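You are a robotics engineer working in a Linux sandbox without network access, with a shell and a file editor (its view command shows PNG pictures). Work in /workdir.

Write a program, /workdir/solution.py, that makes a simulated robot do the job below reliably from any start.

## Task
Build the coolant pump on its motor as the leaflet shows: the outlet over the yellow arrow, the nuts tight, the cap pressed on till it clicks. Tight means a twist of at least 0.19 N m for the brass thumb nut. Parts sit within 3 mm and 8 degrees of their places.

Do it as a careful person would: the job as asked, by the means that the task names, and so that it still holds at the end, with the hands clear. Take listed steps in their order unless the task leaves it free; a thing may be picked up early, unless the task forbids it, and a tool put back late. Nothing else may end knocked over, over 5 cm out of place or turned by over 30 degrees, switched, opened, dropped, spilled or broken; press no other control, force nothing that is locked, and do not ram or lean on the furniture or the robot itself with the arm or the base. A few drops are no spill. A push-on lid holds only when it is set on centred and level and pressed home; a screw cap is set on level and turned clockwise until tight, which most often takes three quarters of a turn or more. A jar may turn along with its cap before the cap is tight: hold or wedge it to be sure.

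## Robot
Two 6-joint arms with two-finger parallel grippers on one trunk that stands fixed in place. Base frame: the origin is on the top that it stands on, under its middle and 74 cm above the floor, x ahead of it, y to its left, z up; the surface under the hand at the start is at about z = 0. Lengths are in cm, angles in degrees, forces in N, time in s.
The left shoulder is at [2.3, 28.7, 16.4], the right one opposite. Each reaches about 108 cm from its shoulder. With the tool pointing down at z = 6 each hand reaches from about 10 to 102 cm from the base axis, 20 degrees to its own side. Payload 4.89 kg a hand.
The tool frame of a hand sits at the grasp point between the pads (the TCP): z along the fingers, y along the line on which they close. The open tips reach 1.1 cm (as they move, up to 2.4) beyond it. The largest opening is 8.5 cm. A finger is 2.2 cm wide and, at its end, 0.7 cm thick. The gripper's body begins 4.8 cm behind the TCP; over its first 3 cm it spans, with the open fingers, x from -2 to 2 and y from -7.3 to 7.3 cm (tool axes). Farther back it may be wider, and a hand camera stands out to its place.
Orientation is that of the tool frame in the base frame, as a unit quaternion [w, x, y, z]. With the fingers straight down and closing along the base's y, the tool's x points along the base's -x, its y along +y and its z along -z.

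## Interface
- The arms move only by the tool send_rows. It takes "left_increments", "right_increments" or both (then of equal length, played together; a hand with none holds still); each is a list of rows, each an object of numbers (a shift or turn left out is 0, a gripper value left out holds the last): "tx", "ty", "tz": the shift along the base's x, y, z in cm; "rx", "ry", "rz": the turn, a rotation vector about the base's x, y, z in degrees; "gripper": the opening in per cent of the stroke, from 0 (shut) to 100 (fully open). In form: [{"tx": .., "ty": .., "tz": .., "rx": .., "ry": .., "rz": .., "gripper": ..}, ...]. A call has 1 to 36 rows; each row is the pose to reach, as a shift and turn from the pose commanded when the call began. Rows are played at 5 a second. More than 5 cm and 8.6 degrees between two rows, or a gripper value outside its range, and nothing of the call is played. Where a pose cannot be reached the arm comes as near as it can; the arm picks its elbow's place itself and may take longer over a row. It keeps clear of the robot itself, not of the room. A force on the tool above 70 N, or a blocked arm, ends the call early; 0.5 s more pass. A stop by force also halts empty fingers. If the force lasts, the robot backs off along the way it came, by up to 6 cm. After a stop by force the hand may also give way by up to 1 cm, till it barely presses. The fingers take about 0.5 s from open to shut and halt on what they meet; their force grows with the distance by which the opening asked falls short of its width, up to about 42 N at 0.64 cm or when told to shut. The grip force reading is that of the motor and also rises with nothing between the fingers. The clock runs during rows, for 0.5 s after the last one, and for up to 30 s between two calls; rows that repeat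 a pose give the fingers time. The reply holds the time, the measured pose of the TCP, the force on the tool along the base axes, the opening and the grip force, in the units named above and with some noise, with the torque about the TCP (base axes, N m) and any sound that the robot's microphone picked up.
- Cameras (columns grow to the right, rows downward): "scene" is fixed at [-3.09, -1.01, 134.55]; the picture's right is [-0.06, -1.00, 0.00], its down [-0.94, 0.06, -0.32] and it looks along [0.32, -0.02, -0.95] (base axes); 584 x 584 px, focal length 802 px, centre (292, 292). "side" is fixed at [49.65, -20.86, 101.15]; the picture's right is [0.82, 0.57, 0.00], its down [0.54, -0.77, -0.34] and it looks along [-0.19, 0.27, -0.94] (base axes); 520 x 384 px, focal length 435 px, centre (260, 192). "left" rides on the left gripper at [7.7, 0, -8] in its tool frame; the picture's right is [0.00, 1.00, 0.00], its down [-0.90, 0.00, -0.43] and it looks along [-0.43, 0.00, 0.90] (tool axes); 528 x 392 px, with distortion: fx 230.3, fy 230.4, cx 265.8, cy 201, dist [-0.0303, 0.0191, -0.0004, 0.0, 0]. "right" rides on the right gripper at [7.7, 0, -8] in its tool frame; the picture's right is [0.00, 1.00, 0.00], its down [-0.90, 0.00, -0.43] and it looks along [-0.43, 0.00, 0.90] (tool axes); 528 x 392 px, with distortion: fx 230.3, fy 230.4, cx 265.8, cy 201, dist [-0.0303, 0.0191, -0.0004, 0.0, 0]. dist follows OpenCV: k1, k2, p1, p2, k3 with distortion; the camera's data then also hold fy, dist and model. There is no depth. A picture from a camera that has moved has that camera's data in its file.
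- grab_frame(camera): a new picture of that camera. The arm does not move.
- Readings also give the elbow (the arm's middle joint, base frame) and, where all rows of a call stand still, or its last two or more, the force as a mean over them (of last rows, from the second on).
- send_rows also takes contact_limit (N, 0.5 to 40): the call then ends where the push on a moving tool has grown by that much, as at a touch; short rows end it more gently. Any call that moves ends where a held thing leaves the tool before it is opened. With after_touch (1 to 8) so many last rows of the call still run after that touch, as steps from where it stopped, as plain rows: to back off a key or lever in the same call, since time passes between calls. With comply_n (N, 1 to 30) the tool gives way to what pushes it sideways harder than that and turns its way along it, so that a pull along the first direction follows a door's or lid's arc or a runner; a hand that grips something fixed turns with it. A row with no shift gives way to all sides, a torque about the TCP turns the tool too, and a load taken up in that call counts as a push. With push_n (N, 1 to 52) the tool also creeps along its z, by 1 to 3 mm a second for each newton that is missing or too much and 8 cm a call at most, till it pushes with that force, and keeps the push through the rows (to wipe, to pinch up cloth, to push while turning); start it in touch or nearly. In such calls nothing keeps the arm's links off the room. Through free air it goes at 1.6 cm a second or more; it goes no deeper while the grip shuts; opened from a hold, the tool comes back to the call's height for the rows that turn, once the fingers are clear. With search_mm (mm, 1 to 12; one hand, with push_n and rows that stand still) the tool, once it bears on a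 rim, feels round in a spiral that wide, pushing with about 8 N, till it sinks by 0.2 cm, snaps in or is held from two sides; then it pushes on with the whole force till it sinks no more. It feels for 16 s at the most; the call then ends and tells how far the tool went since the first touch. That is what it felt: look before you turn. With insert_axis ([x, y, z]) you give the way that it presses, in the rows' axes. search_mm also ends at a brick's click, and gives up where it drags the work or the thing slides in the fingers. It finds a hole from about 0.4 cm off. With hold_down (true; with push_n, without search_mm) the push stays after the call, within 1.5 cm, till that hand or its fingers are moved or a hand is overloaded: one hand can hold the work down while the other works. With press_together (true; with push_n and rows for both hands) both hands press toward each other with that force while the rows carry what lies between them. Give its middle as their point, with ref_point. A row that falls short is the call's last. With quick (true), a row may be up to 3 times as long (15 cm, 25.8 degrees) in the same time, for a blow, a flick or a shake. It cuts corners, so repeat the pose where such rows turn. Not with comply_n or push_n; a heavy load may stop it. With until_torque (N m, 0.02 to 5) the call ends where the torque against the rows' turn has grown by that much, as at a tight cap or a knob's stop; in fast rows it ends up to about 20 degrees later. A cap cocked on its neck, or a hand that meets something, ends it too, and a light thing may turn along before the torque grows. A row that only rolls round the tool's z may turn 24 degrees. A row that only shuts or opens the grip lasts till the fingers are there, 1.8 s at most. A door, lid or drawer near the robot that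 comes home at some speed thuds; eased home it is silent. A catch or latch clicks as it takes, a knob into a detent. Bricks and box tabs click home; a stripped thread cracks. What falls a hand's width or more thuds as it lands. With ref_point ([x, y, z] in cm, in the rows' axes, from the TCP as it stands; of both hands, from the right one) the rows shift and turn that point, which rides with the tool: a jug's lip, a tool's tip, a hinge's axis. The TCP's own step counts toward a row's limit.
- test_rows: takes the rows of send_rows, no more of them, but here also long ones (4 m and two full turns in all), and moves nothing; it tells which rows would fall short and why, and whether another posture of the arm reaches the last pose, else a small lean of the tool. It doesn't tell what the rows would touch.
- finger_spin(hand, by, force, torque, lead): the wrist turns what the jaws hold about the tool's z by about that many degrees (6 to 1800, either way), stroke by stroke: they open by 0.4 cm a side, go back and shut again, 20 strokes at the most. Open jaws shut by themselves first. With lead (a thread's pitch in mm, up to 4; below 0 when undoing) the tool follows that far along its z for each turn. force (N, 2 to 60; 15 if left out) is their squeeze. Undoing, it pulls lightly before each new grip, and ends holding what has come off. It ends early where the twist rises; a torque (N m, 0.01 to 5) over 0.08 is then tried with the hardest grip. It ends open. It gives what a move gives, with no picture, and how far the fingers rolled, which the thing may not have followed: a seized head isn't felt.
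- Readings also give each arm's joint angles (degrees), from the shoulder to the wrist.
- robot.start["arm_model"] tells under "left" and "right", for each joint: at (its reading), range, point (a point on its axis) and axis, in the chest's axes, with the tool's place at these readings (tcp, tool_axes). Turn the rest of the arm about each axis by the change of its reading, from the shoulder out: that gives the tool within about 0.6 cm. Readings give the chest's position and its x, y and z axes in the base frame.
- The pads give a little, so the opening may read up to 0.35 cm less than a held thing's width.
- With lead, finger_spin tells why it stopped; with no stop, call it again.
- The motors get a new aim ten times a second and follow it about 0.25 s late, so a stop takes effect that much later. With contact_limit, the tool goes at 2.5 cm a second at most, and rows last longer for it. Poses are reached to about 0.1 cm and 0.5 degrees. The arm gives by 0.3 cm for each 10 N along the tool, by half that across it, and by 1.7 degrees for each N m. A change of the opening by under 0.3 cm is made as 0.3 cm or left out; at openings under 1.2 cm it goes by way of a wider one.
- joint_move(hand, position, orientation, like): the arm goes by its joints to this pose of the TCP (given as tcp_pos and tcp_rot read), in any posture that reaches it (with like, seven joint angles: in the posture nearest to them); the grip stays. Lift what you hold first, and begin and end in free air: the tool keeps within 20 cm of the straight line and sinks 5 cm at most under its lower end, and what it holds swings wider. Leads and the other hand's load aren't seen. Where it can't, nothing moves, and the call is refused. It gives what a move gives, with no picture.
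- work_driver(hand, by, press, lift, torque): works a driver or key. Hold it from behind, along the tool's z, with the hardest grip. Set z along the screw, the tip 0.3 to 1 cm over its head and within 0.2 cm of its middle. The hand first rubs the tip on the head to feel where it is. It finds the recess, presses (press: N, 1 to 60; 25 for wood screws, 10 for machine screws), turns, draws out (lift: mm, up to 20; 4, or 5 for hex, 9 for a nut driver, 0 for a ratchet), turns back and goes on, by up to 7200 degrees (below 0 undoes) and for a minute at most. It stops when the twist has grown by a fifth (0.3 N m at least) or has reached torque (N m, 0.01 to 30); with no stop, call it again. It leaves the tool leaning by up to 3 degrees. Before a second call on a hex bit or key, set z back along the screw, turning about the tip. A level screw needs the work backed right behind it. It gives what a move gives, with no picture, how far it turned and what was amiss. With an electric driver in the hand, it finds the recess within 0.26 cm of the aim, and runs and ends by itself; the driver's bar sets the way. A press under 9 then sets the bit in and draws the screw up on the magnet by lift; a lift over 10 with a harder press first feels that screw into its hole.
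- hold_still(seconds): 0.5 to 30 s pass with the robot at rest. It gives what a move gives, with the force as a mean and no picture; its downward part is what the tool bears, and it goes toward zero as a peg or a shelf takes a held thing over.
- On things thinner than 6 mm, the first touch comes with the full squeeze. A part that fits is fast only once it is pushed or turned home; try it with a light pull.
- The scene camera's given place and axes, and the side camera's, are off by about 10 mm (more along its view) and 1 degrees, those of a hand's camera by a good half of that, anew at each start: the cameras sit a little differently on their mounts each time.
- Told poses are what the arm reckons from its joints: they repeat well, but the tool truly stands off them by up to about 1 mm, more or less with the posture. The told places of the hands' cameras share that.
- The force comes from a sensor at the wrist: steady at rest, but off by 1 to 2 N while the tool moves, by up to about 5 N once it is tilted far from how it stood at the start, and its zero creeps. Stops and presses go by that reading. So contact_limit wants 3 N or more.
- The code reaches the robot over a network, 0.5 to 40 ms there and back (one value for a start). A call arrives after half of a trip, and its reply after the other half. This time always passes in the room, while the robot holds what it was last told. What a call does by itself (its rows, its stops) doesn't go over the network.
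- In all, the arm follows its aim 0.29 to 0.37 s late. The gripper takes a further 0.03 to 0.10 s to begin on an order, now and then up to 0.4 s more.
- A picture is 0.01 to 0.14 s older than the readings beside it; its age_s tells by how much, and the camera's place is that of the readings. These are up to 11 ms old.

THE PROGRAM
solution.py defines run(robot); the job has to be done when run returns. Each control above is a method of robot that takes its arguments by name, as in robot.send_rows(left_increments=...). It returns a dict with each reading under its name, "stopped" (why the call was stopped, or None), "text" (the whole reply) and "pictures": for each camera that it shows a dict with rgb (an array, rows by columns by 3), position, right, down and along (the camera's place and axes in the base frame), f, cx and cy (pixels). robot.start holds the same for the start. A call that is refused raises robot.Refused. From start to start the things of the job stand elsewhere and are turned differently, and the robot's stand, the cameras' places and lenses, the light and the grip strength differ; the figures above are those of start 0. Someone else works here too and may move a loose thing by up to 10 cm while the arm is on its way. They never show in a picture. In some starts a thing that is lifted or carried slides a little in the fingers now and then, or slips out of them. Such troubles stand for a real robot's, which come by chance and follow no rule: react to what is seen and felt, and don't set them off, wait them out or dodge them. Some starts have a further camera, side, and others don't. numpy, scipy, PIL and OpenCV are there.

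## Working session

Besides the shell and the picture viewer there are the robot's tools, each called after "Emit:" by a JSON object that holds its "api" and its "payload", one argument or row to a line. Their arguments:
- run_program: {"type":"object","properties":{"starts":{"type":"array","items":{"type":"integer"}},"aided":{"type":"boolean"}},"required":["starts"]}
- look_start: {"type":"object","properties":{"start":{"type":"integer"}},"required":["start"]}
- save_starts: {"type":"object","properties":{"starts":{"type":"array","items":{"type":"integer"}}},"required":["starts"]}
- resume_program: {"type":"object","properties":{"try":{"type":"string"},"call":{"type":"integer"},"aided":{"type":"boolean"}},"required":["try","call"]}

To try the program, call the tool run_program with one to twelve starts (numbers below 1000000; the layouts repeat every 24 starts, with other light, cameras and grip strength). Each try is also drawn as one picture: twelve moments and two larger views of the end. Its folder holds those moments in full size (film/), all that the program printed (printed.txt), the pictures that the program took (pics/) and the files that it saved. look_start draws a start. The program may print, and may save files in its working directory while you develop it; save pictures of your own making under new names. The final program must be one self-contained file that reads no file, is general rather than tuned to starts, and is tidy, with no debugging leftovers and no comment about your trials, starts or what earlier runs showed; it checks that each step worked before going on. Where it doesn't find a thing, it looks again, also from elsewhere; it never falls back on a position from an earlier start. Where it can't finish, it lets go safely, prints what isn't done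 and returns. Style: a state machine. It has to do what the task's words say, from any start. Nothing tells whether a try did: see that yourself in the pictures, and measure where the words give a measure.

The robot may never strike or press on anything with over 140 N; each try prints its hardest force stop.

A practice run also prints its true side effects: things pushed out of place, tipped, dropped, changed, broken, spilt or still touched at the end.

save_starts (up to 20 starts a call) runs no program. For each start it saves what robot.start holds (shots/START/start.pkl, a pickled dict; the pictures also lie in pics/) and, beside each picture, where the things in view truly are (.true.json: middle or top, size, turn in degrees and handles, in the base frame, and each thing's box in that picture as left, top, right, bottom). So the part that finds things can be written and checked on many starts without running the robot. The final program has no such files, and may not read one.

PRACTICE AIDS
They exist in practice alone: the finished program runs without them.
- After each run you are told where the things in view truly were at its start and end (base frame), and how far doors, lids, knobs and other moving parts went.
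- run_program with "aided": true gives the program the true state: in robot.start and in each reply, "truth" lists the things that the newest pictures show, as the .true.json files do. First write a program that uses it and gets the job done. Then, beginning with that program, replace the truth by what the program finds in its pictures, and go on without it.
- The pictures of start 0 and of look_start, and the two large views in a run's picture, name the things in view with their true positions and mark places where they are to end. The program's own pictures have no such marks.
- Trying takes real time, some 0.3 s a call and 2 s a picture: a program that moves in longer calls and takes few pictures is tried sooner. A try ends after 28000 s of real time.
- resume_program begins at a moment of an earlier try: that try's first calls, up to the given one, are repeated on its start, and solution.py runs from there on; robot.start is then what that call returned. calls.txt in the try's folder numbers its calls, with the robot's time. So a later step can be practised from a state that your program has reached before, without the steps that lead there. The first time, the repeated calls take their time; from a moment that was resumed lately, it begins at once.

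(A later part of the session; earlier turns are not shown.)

Emit:
{"api": "run_program", "payload": {
  "starts": [0],
  "aided": true
}}

```text
start 0: the program ran to its end; ended at 12 s after 13 calls; force stops 0; side effects: none; picture: runs/003_start0/film.png
truly, at the start (base frame, cm): pump motor middle [44.3, -22.5, 8.9], turned -116.0 degrees; white rear casing middle [36.2, -8.8, 2.1], turned -138.0 degrees; ceramic spindle middle [30.8, 26.5, 3.4], turned -68.0 degrees; carbon thrust ring middle [30.6, 21.6, 1.7], turned -68.0 degrees; carbon thrust ring middle [34.5, 23.2, 1.7], turned -68.0 degrees; green impeller middle [27.5, -1.5, 1.5], turned 87.0 degrees; red casing seal middle [34.9, 16.3, 1.6], turned -68.0 degrees; black front casing middle [20.2, -16.2, 2.3], turned -163.0 degrees; brass inlet strainer middle [23.0, 5.8, 1.1], turned -51.0 degrees; brass thumb nut middle [44.5, -6.0, 0.8], turned -74.0 degrees; brass thumb nut middle [31.7, -21.7, 0.8], turned 28.0 degrees; brass thumb nut middle [21.8, -29.4, 0.8], turned -66.0 degrees; orange inlet cap middle [44.9, 0.2, 0.9], turned -149.0 degrees; pump leaflet middle [67.5, 0.9, 13.3], turned -97.0 degrees; pump parts board middle [32.3, 22.8, 1.1], turned -68.0 degrees
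truly, at the end (base frame, cm): pump motor middle [44.3, -22.5, 8.9], turned -116.0 degrees; white rear casing middle [36.2, -8.8, 2.1], turned -138.0 degrees; ceramic spindle middle [30.8, 26.5, 3.4], turned -68.0 degrees; carbon thrust ring middle [30.6, 21.6, 1.7], turned -68.0 degrees; carbon thrust ring middle [34.5, 23.2, 1.7], turned -68.0 degrees; green impeller middle [27.5, -1.5, 1.5], turned 87.0 degrees; red casing seal middle [34.9, 16.3, 1.6], turned -68.0 degrees; black front casing middle [20.2, -16.2, 2.3], turned -163.0 degrees; brass inlet strainer middle [23.0, 5.8, 1.1], turned -51.0 degrees; brass thumb nut middle [44.5, -6.0, 0.8], turned -74.0 degrees; brass thumb nut middle [31.7, -21.7, 0.8], turned 28.0 degrees; brass thumb nut middle [21.8, -29.4, 0.8], turned -66.0 degrees; orange inlet cap middle [44.9, 0.2, 0.9], turned -149.0 degrees; pump leaflet middle [67.5, 0.9, 13.3], turned -97.0 degrees; pump parts board middle [32.3, 22.8, 1.1], turned -68.0 degrees
r', 'centre': [23.0, 5.8, 1.1], 'size': [2.2, 2.2, 2.1], 'yaw': -51.0, 'tilt': 0, 'foot_top_z': [0.0, 2.1]}, {'name': 'brass thumb nut', 'centre': [44.5, -6.0, 0.8], 'size': [2.5, 2.4, 1.5], 'yaw': -74.0, 'tilt': 0, 'foot_top_z': [0.0, 1.5]}, {'name': 'brass thumb nut', 'centre': [31.7, -21.7, 0.8], 'size': [2.5, 2.4, 1.5], 'yaw': 28.0, 'tilt': 0, 'foot_top_z': [0.0, 1.5]}, {'name': 'brass thumb nut', 'centre': [21.8, -29.4, 0.8], 'size': [2.5, 2.4, 1.5], 'yaw': -66.0, 'tilt': 0, 'foot_top_z': [0.0, 1.5]}, {'name': 'orange inlet cap', 'centre': [44.9, 0.2, 0.9], 'size': [2.8, 2.8, 1.8], 'yaw': -149.0, 'tilt': 0, 'foot_top_z': [0.0, 1.8]}, {'name': 'pump leaflet', 'centre': [67.5, 0.9, 13.3], 'size': [42.0, 19.3, 26.5], 'yaw': -97.0, 'tilt': 0, 'foot_top_z': [0.0, 26.5]}, {'name': 'pump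 parts board', 'centre': [32.3, 22.8, 1.1], 'size': [22.0, 8.0, 2.2], 'yaw': -68.0, 'tilt': 0, 'foot_top_z': [0.0, 2.2]}]
move left 7 real 2.2 None [] [45.02, 30.02, 34.01] [45, 30, 34]
time_s: 2.1
left_tcp_pos: [45.02, 30.02, 34.01]
left_tcp_rot: [0.001, 0.0, 1.0, -0.002]
left_ft_force: [0.0, 0.1, -0.2]
left_ft_torque: [-0.03, 0.01, 0.02]
left_gripper_width: 8.51
left_grasp_force: 0.0
left_joint angles: [-2.2, -14.6, 0.0, 103.6, 89.1, 89.8, -2.2]
left_elbow: [-4.71, 40.91, 57.5]
right_tcp_pos: [58.41, -31.92, 32.02]
right_tcp_rot: [-0.001, 0.0, 1.0, 0.0]
right_ft_force: [0.1, -0.2, 0.3]
right_ft_torque: [0.03, 0.02, 0.0]
right_gripper_width: 8.51
right_grasp_force: 0.1
right_joint angles: [-3.7, 3.4, 0.0, 90.3, 93.7, 90.0, -3.6]
right_elbow: [8.58, -41.5, 58.79]
left joints allow a turn about the tool's z of: [170.0, -170.0]
chest position: [-0.01, 0.02, 16.4]
chest axes: [[1.0, 0.0001, 0.0], [-0.0001, 1.0, 0.0], [0.0, 0.0, 1.0]]
move left 9 real 2.8 None [] [57.99, 11.97, 24.0] [58, 12, 24]
shot 0.54 ['stopped', 'text', 'taken', 'truth', 'pictures']
move left 5 real 1.56 None [] [56.99, -0.04, 24.02] [57, 0, 24]
shot 0.67 ['stopped', 'text', 'taken', 'truth', 'pictures']
move left 5 real 1.56 None [] [55.52, -11.96, 23.99] [55.5, -12, 24]
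shot 0.51 ['stopped', 'text', 'taken', 'truth', 'pictures']
move left 3 real 1.62 None [] [50.99, -12.02, 16.97] [51, -12, 17]
shot 0.62 ['stopped', 'text', 'taken', 'truth', 'pictures']
move left 5 real 2.01 None [] [51.95, 0.07, 17.06] [52, 0, 17]
shot 0.55 ['stopped', 'text', 'taken', 'truth', 'pictures']
move left 5 real 1.48 None [] [53.49, 11.95, 16.98] [53.5, 12, 17]
shot 0.67 ['stopped', 'text', 'taken', 'truth', 'pictures']
taken
```

```bash
cd /workdir; ls -R runs | head -60; head -c 600 runs/003_start0/printed.txt; cat runs/003_start0/calls.txt | cut -c1-200; cat > tmp/mont.py <<'E'
import sys, cv2, numpy as np
def mont(files,out,cols=3,scale=1.0,crop=None):
    ims=[]
    for f in files:
        im=cv2.imread(f) if isinstance(f,str) else f
        if crop: im=im[crop[1]:crop[3],crop[0]:crop[2]]
        im=cv2.resize(im,None,fx=scale,fy=scale,interpolation=cv2.INTER_CUBIC)
        if isinstance(f,str): cv2.putText(im,f.split('/')[-1],(3,12),0,0.45,(0,0,255),1)
        ims.append(im)
    h=max(i.shape[0] for i in ims); w=max(i.shape[1] for i in ims)
    ims=[cv2.copyMakeBorder(i,0,h-i.shape[0],0,w-i.shape[1],0) for i in ims]
    while len(ims)%cols: ims.append(np.zeros_like(ims[0]))
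    cv2.imwrite(out,np.vstack([np.hstack(ims[i:i+cols]) for i in range(0,len(ims),cols)]))
if __name__=='__main__':
    mont(sys.argv[4:],sys.argv[1],int(sys.argv[2]),float(sys.argv[3]))
E
python3 tmp/mont.py tmp/o.png 3 1.2 $(ls runs/003_start0/pics/*left.png | tail -6)
```

```text
runs:
003_start0

runs/003_start0:
calls.txt
film
film.png
pics
printed.txt
solution.py

runs/003_start0/film:
00_0s.png
01_0s.png
02_6s.png
03_6s.png
04_6s.png
05_6s.png
06_12s.png
07_12s.png
08_12s.png
09_12s.png
10_12s.png
11_12s.png

runs/003_start0/pics:
000_left.json
000_left.png
000_right.json
000_right.png
000_scene.json
000_scene.png
000_side.json
000_side.png
003_left.json
003_left.png
006_left.json
006_left.png
008_left.json
008_left.png
010_left.json
010_left.png
012_left.json
012_left.png
015_left.json
015_left.png
/workdir/runs/003_start0 ['.link', 'solution.py', 'printed.txt', 'pics']
['Refused', 'start']
[{'name': 'pump motor', 'centre': [44.3, -22.5, 8.9], 'size': [11.6, 9.6, 17.8], 'yaw': -116.0, 'tilt': 0, 'foot_top_z': [0.0, 17.8]}, {'name': 'white rear casing', 'centre': [36.2, -8.8, 2.1], 'size': [5.8, 5.8, 4.1], 'yaw': -138.0, 'tilt': 0, 'foot_top_z': [0.0, 4.1]}, {'name': 'ceramic spindle', 'centre': [30.8, 26.5, 3.4], 'size': [0.8, 0.8, 5.6], 'yaw': -68.0, 'tilt': 0, 'foot_top_z': [0.6, 6.2]}, {'name': 'carbon thrust ring', 'centre': [30.6, 21.6, 1.7], 'size': [1.8, 1.8, 0.5], 'yaw': -68.0, '1 2.1 s send_rows
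2 4.5 s send_rows
3 4.5 s grab_frame
4 6.2 s send_rows
5 6.2 s grab_frame
6 7.8 s send_rows
7 7.9 s grab_frame
8 9.1 s send_rows
9 9.1 s grab_frame
10 10.8 s send_rows
11 10.8 s grab_frame
12 12.4 s send_rows
13 12.5 s grab_frame
```

View /workdir/tmp/o.png

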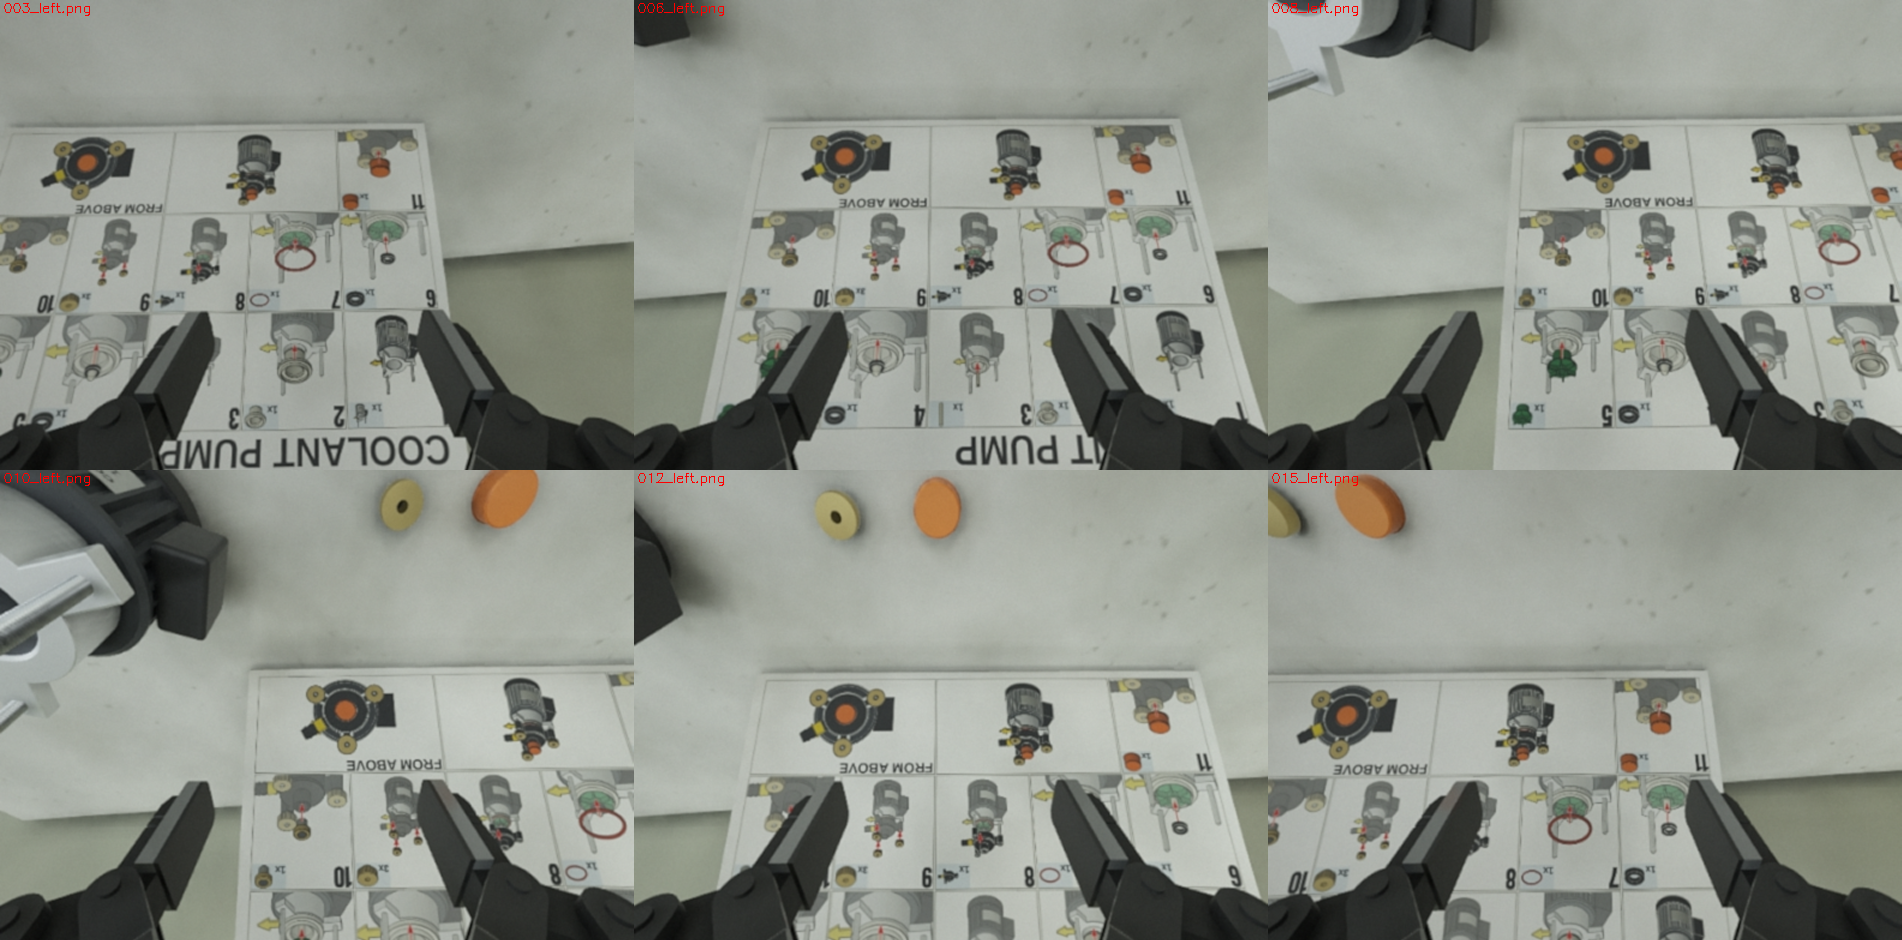

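```bash
cd /workdir; mkdir -p dev; cat > dev/xlib.py <<'E'
import numpy as np, time, os, pickle
from scipy.spatial.transform import Rotation as Rot
def quat_R(q): return Rot.from_quat([q[1],q[2],q[3],q[0]]).as_matrix()
def Rz(a): return Rot.from_euler('z',a,degrees=True).as_matrix()
def Ry(a): return Rot.from_euler('y',a,degrees=True).as_matrix()
def Rx(a): return Rot.from_euler('x',a,degrees=True).as_matrix()
DOWN=np.diag([-1.,1.,-1.])
def ori(yaw,tilt=0): return Rz(yaw)@Ry(-tilt)@DOWN
CP=np.array([7.7,0,-8.]); CA=np.array([-0.43,0,0.903])
class A:
    def __init__(s,robot): s.r=robot; s.last=robot.start; s.n=0; s.shots=[]; s.truth=robot.start.get('truth')
    def pose(s,h): return np.array(s.last[h+'_tcp_pos']),quat_R(s.last[h+'_tcp_rot'])
    def rows(s,h,p,R,grip=None,step=4.,astep=8.):
        p0,R0=s.pose(h); d=np.array(p)-p0; rv=Rot.from_matrix(R@R0.T).as_rotvec(degrees=True)
        n=int(max(1,np.ceil(np.linalg.norm(d)/step),np.ceil(np.linalg.norm(rv)/astep)))
        rows=[]
        for i in range(1,n+1):
            a=d*i/n; b=rv*i/n
            r=dict(tx=a[0],ty=a[1],tz=a[2],rx=b[0],ry=b[1],rz=b[2])
            if grip is not None: r['gripper']=grip
            rows.append({k:float(v) for k,v in r.items()})
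        return rows
    def go(s,h,p,R=None,grip=None,step=4.,v=False,**kw):
        if R is None: R=s.pose(h)[1]
        rows=s.rows(h,p,R,grip,step)
        s.last=s.r.send_rows(**{h+'_increments':rows},**kw)
        s.rep(h,'go',v,p)
    def rep(s,h,tag,v=False,p=None):
        l=s.last
        print(tag,h,'t',l.get('time_s'),'stop',l['stopped'],l[h+'_tcp_pos'],'want',None if p is None else np.round(p,2).tolist(),'F',l[h+'_ft_force'],'T',l[h+'_ft_torque'],'w',l[h+'_gripper_width'],l[h+'_grasp_force'])
        if v: print(s.extra())
    def extra(s):
        return ' | '.join(x for x in s.last['text'].split('\n') if not x.startswith(('left_','right_','chest','time_s')))
    def grip(s,h,g,n=1):
        s.last=s.r.send_rows(**{h+'_increments':[dict(gripper=float(g))]*n}); s.rep(h,'grip',True)
    def shot(s,c,tag=''):
        r=s.r.grab_frame(camera=c)
        if r.get('truth'): s.truth=r['truth']
        d=dict(r['pictures'][c]); d['tag']=tag; d['cam']=c; d['state']={k:v for k,v in s.last.items() if k not in('pictures','truth','text','arm_model')}; d['truth']=r.get('truth')
        s.shots.append(d)
        return d
    def save(s): pickle.dump(s.shots,open('shots.pkl','wb'))
    def thing(s,n,k=0): return [t for t in s.truth if n in t['name']][k]
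    def view(s,h,target,yaw,tilt,dist,up=0):
        R=ori(yaw,tilt); cam=np.array(target)-R@Ry(up)@CA*dist
        return cam-R@CP,R
E
cat > solution.py <<'E'
import sys; sys.path.insert(0,'/workdir/dev')
from xlib import *
def run(robot):
    a=A(robot)
    h='left'
    a.go(h,[40,20,30],ori(0))
    # board
    for nm,k in [('seal',0),('ring',0),('spindle',0),('strainer',0),('impeller',0),('rear',0),('cap',0),('nut',0)]:
        c=np.array(a.thing(nm,k)['centre']); top=a.thing(nm,k)['foot_top_z'][1]
        yaw=-20 if nm not in('rear',) else 0
        a.go(h,[c[0],c[1],14],ori(yaw)); a.shot(h,nm+' hi')
        a.go(h,[c[0],c[1],top+1.6],ori(yaw)); a.shot(h,nm+' low')
        p,R=a.view(h,c,yaw,-22,14)
        p[2]=max(p[2],8.5)
        a.go(h,p,R); a.shot(h,nm+' top')
        a.go(h,[c[0],c[1],14],ori(yaw))
    a.go(h,[40,30,25],ori(0))
    h='right'
    c=np.array(a.thing('motor')['centre'])
    for yaw in (0,60,120):
        a.go(h,[c[0],c[1],20.5],ori(yaw)); a.shot(h,'motor')
    p,R=a.view(h,[c[0],c[1],13],120,-22,18); a.go(h,p,R); a.shot(h,'motor top')
    a.go(h,[c[0]-8,c[1],25],ori(90))
    c=np.array(a.thing('front')['centre'])
    a.go(h,[c[0],c[1],25],ori(90))
    a.go(h,[c[0],c[1],12],ori(90)); a.shot(h,'front')
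    a.go(h,[c[0],c[1],6.2],ori(90)); a.shot(h,'front')
    p,R=a.view(h,c,90,-22,16); a.go(h,p,R); a.shot(h,'front top')
    a.save()
E
cat > tmp/sh.py <<'E'
import sys,pickle,cv2,glob,numpy as np
sys.path.insert(0,'/workdir/tmp')
from mont import mont
# usage: sh.py run cols scale idx... [crop=x0,y0,x1,y1]
run=sys.argv[1]
d=sorted(glob.glob(f'/workdir/runs/{run}*'))[-1]
S=pickle.load(open(d+'/shots.pkl','rb'))
crop=None; idx=[]
for x in sys.argv[4:]:
    if x.startswith('crop='): crop=[int(v) for v in x[5:].split(',')]
    elif ':' in x: a,b=x.split(':'); idx+=list(range(int(a),min(int(b),len(S))))
    else: idx.append(int(x))
ims=[]
for i in idx:
    im=np.ascontiguousarray(S[i]['rgb'][:,:,::-1])
    if crop: im=im[crop[1]:crop[3],crop[0]:crop[2]]
    im=cv2.resize(im,None,fx=float(sys.argv[3]),fy=float(sys.argv[3]),interpolation=cv2.INTER_CUBIC)
    cv2.putText(im,f"{i} {S[i]['tag']}",(3,14),0,0.5,(0,0,255),1); ims.append(im)
mont(ims,'/workdir/tmp/o.png',int(sys.argv[2]))
print(d,len(S))
E
```

```text
(no output)
```

Emit:
{"api": "run_program", "payload": {
  "starts": [0],
  "aided": true
}}

```text
start 0: the program ran to its end; ended at 60 s after 74 calls; force stops 0; side effects: none; picture: runs/004_start0/film.png
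truly, at the start (base frame, cm): pump motor middle [44.3, -22.5, 8.9], turned -116.0 degrees; white rear casing middle [36.2, -8.8, 2.1], turned -138.0 degrees; ceramic spindle middle [30.8, 26.5, 3.4], turned -68.0 degrees; carbon thrust ring middle [30.6, 21.6, 1.7], turned -68.0 degrees; carbon thrust ring middle [34.5, 23.2, 1.7], turned -68.0 degrees; green impeller middle [27.5, -1.5, 1.5], turned 87.0 degrees; red casing seal middle [34.9, 16.3, 1.6], turned -68.0 degrees; black front casing middle [20.2, -16.2, 2.3], turned -163.0 degrees; brass inlet strainer middle [23.0, 5.8, 1.1], turned -51.0 degrees; brass thumb nut middle [44.5, -6.0, 0.8], turned -74.0 degrees; brass thumb nut middle [31.7, -21.7, 0.8], turned 28.0 degrees; brass thumb nut middle [21.8, -29.4, 0.8], turned -66.0 degrees; orange inlet cap middle [44.9, 0.2, 0.9], turned -149.0 degrees; pump leaflet middle [67.5, 0.9, 13.3], turned -97.0 degrees; pump parts board middle [32.3, 22.8, 1.1], turned -68.0 degrees
truly, at the end (base frame, cm): pump motor middle [44.3, -22.5, 8.9], turned -116.0 degrees; white rear casing middle [36.2, -8.8, 2.1], turned -138.0 degrees; ceramic spindle middle [30.8, 26.6, 3.4], turned -65.0 degrees; carbon thrust ring middle [30.6, 21.6, 1.7], turned -68.0 degrees; carbon thrust ring middle [34.5, 23.2, 1.7], turned -68.0 degrees; green impeller middle [27.5, -1.5, 1.5], turned 87.0 degrees; red casing seal middle [34.9, 16.4, 1.6], turned -68.0 degrees; black front casing middle [20.2, -16.2, 2.3], turned -163.0 degrees; brass inlet strainer middle [23.0, 5.8, 1.1], turned -51.0 degrees; brass thumb nut middle [44.5, -6.0, 0.8], turned -74.0 degrees; brass thumb nut middle [31.7, -21.7, 0.8], turned 28.0 degrees; brass thumb nut middle [21.8, -29.4, 0.8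], turned -66.0 degrees; orange inlet cap middle [51.1, 0.1, 0.9], turned -153.0 degrees; pump parts board middle [32.3, 22.9, 1.1], turned -68.0 degrees; pump leaflet middle [67.5, 0.9, 13.3], turned -97.0 degrees
T [-0.03, -0.01, 0.03] w 8.51 0.1
go left t 31.1 stop None [39.48, -8.74, 8.55] want [39.5, -8.8, 8.5] F [-0.3, -0.3, -1.0] T [0.04, 0.0, -0.02] w 8.51 0.2
go left t 32.3 stop None [36.26, -8.78, 13.94] want [36.2, -8.8, 14.0] F [0.4, 0.4, -0.7] T [-0.06, 0.07, 0.01] w 8.51 0.0
go left t 33.8 stop None [44.89, 0.19, 14.01] want [44.9, 0.2, 14.0] F [-0.3, -0.2, -0.6] T [0.03, -0.05, 0.01] w 8.51 0.1
go left t 35.0 stop None [44.84, 0.12, 3.38] want [44.9, 0.2, 3.4] F [-0.3, 0.8, 0.1] T [-0.12, -0.03, 0.02] w 8.51 0.1
go left t 36.3 stop None [47.99, -0.88, 8.49] want [48.0, -0.93, 8.5] F [-0.6, 0.0, -0.5] T [0.0, -0.06, -0.01] w 8.51 0.0
go left t 37.6 stop None [44.93, 0.22, 14.02] want [44.9, 0.2, 14.0] F [0.3, 0.2, -0.6] T [-0.01, 0.04, 0.01] w 8.51 0.2
go left t 38.6 stop None [44.5, -6.06, 14.03] want [44.5, -6.0, 14.0] F [-0.3, 0.7, -0.2] T [-0.12, -0.03, 0.0] w 8.51 0.1
go left t 39.9 stop None [44.5, -5.97, 3.09] want [44.5, -6.0, 3.1] F [0.1, 0.4, 0.2] T [-0.07, 0.02, 0.02] w 8.51 0.0
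go left t 41.1 stop None [47.61, -7.15, 8.52] want [47.6, -7.13, 8.5] F [-0.5, -0.7, -0.3] T [0.11, -0.02, -0.05] w 8.51 0.0
go left t 42.4 stop None [44.5, -5.95, 14.01] want [44.5, -6.0, 14.0] F [0.6, 0.4, -0.8] T [-0.04, 0.08, 0.0] w 8.51 0.0
go left t 45.1 stop None [39.95, 29.98, 24.95] want [40, 30, 25] F [0.4, -0.3, 0.0] T [0.04, 0.06, 0.02] w 8.51 0.0
go right t 47.0 stop None [44.27, -22.52, 20.54] want [44.3, -22.5, 20.5] F [0.2, 0.2, -0.1] T [-0.01, 0.02, -0.01] w 8.51 0.1
go right t 49.3 stop None [44.29, -22.49, 20.44] want [44.3, -22.5, 20.5] F [0.5, 0.0, 0.0] T [0.01, 0.06, -0.01] w 8.51 0.0
go right t 51.5 stop None [44.29, -22.5, 20.53] want [44.3, -22.5, 20.5] F [-0.4, 0.0, -0.3] T [0.01, -0.06, 0.0] w 8.51 0.0
go right t 52.8 stop None [42.83, -19.82, 20.68] want [42.77, -19.85, 20.67] F [1.0, -0.6, -0.3] T [0.09, 0.09, -0.05] w 8.51 0.1
go right t 54.5 stop None [36.27, -22.51, 25.06] want [36.3, -22.5, 25.0] F [0.8, -0.1, -0.1] T [0.02, 0.13, 0.0] w 8.51 0.1
go right t 56.1 stop None [20.18, -16.19, 24.96] want [20.2, -16.2, 25.0] F [0.9, 0.4, -0.1] T [-0.04, 0.12, 0.0] w 8.51 0.1
go right t 57.7 stop None [20.22, -16.23, 11.98] want [20.2, -16.2, 12.0] F [0.6, -0.1, -0.5] T [0.01, 0.1, 0.01] w 8.51 0.1
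go right t 58.7 stop None [20.19, -16.2, 6.2] want [20.2, -16.2, 6.2] F [-0.1, 0.7, 0.2] T [-0.1, -0.01, 0.01] w 8.51 0.0
go right t 60.0 stop None [20.18, -12.96, 8.01] want [20.2, -13.02, 7.97] F [0.8, -0.4, -0.7] T [0.0, 0.08, -0.07] w 8.51 0.1
```

```bash
cd /workdir; python3 tmp/sh.py 004 3 1.2 0:9; cp tmp/o.png tmp/o1.png; python3 tmp/sh.py 004 3 1.2 9:18; cp tmp/o.png tmp/o2.png;  python3 tmp/sh.py 004 3 1.2 18:31; head -30 runs/004_start0/printed.txt
```

```text
/workdir/runs/004_start0 31
/workdir/runs/004_start0 31
/workdir/runs/004_start0 31
go left t 1.5 stop None [39.99, 19.98, 30.01] want [40, 20, 30] F [0.6, -0.1, 0.0] T [0.03, 0.09, -0.01] w 8.51 0.0
go left t 3.1 stop None [34.85, 16.32, 13.97] want [34.9, 16.3, 14.0] F [0.1, 0.6, -0.2] T [-0.09, 0.02, 0.02] w 8.51 0.0
go left t 4.4 stop None [34.91, 16.33, 3.44] want [34.9, 16.3, 3.4] F [0.0, 0.6, 0.1] T [-0.09, 0.01, 0.01] w 8.51 0.0
go left t 5.7 stop None [38.06, 15.14, 8.49] want [38.0, 15.17, 8.5] F [-0.7, -0.8, -0.6] T [0.12, -0.04, -0.05] w 8.51 0.1
go left t 6.9 stop None [34.88, 16.27, 14.0] want [34.9, 16.3, 14.0] F [0.1, 0.3, -0.6] T [-0.04, 0.03, 0.0] w 8.51 0.0
go left t 8.0 stop None [30.61, 21.55, 13.99] want [30.6, 21.6, 14.0] F [0.2, 0.0, 0.0] T [0.01, 0.03, 0.0] w 8.51 0.0
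go left t 9.2 stop None [30.53, 21.69, 3.54] want [30.6, 21.6, 3.5] F [-0.1, 0.0, 0.0] T [-0.02, 0.02, 0.02] w 8.51 0.1
go left t 10.5 stop None [33.73, 20.47, 8.49] want [33.7, 20.47, 8.5] F [-0.2, -0.8, -0.9] T [0.12, 0.03, -0.03] w 8.51 0.0
go left t 12.0 stop None [30.62, 21.56, 13.92] want [30.6, 21.6, 14.0] F [0.8, -0.2, -0.8] T [0.03, 0.11, 0.01] w 8.51 0.0
go left t 13.0 stop None [30.75, 26.52, 14.03] want [30.8, 26.5, 14.0] F [0.0, 0.0, -0.1] T [-0.02, 0.01, 0.01] w 8.51 0.0
go left t 14.1 stop None [30.8, 26.51, 7.86] want [30.8, 26.5, 7.8] F [0.4, 0.5, -0.2] T [-0.09, 0.08, 0.02] w 8.51 0.1
go left t 15.3 stop None [33.97, 25.36, 8.45] want [33.9, 25.37, 8.5] F [-0.1, -0.5, -0.6] T [0.08, 0.02, -0.01] w 8.51 0.0
go left t 16.6 stop None [30.73, 26.5, 14.01] want [30.8, 26.5, 14.0] F [0.1, 0.0, -0.7] T [0.0, 0.04, -0.01] w 8.51 0.1
go left t 18.4 stop None [23.0, 5.76, 13.97] want [23.0, 5.8, 14.0] F [0.5, 0.9, -0.6] T [-0.14, 0.09, 0.0] w 8.51 0.1
go left t 19.7 stop None [23.1, 5.84, 3.72] want [23.0, 5.8, 3.7] F [-0.3, 0.4, 0.4] T [-0.05, -0.02, 0.02] w 8.51 0.1
go left t 21.0 stop None [26.05, 4.68, 8.56] want [26.1, 4.67, 8.5] F [-0.5, -0.5, -1.3] T [0.1, 0.0, -0.05] w 8.51 0.0
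go left t 22.2 stop None [22.97, 5.81, 14.03] want [23.0, 5.8, 14.0] F [-0.1, 0.5, -0.5] T [-0.06, 0.0, 0.0] w 8.51 0.0
go left t 23.5 stop None [27.55, -1.52, 13.96] want [27.5, -1.5, 14.0] F [0.2, 0.7, -0.8] T [-0.11, 0.05, 0.01] w 8.51 0.1
go left t 24.7 stop None [27.51, -1.51, 4.59] want [27.5, -1.5, 4.6] F [0.1, 0.5, -0.6] T [-0.09, 0.03, 0.02] w 8.51 0.0
go left t 26.0 stop None [30.6, -2.59, 8.48] want [30.6, -2.63, 8.5] F [-0.5, 0.0, -1.0] T [0.03, -0.02, -0.02] w 8.51 0.1
go left t 27.3 stop None [27.49, -1.53, 14.06] want [27.5, -1.5, 14.0] F [-0.1, 0.3, -0.7] T [-0.06, 0.01, 0.0] w 8.51 0.1
go left t 28.5 stop None [36.23, -8.8, 13.94] want [36.2, -8.8, 14.0] F [-0.5, 0.8, -0.7] T [-0.13, -0.05, 0.0] w 8.51 0.1
go left t 29.8 stop None [36.17, -8.83, 5.7] want [36.2, -8.8, 5.7] F [-0.1, 0.3, 0.2] T [-0.03, -0.01, 0.03] w 8.51 0.1
go left t 31.1 stop None [39.48, -8.74, 8.55] want [39.5, -8.8, 8.5] F [-0.3, -0.3, -1.0] T [0.04, 0.0, -0.02] w 8.51 0.2
go left t 32.3 stop None [36.26, -8.78, 13.94] want [36.2, -8.8, 14.0] F [0.4, 0.4, -0.7] T [-0.06, 0.07, 0.01] w 8.51 0.0
go left t 33.8 stop None [44.89, 0.19, 14.01] want [44.9, 0.2, 14.0] F [-0.3, -0.2, -0.6] T [0.03, -0.05, 0.01] w 8.51 0.1
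go left t 35.0 stop None [44.84, 0.12, 3.38] want [44.9, 0.2, 3.4] F [-0.3, 0.8, 0.1] T [-0.12, -0.03, 0.02] w 8.51 0.1
go left t 36.3 stop None [47.99, -0.88, 8.49] want [48.0, -0.93, 8.5] F [-0.6, 0.0, -0.5] T [0.0, -0.06, -0.01] w 8.51 0.0
go left t 37.6 stop None [44.93, 0.22, 14.02] want [44.9, 0.2, 14.0] F [0.3, 0.2, -0.6] T [-0.01, 0.04, 0.01] w 8.51 0.2
go left t 38.6 stop None [44.5, -6.06, 14.03] want [44.5, -6.0, 14.0] F [-0.3, 0.7, -0.2] T [-0.12, -0.03, 0.0] w 8.51 0.1
```

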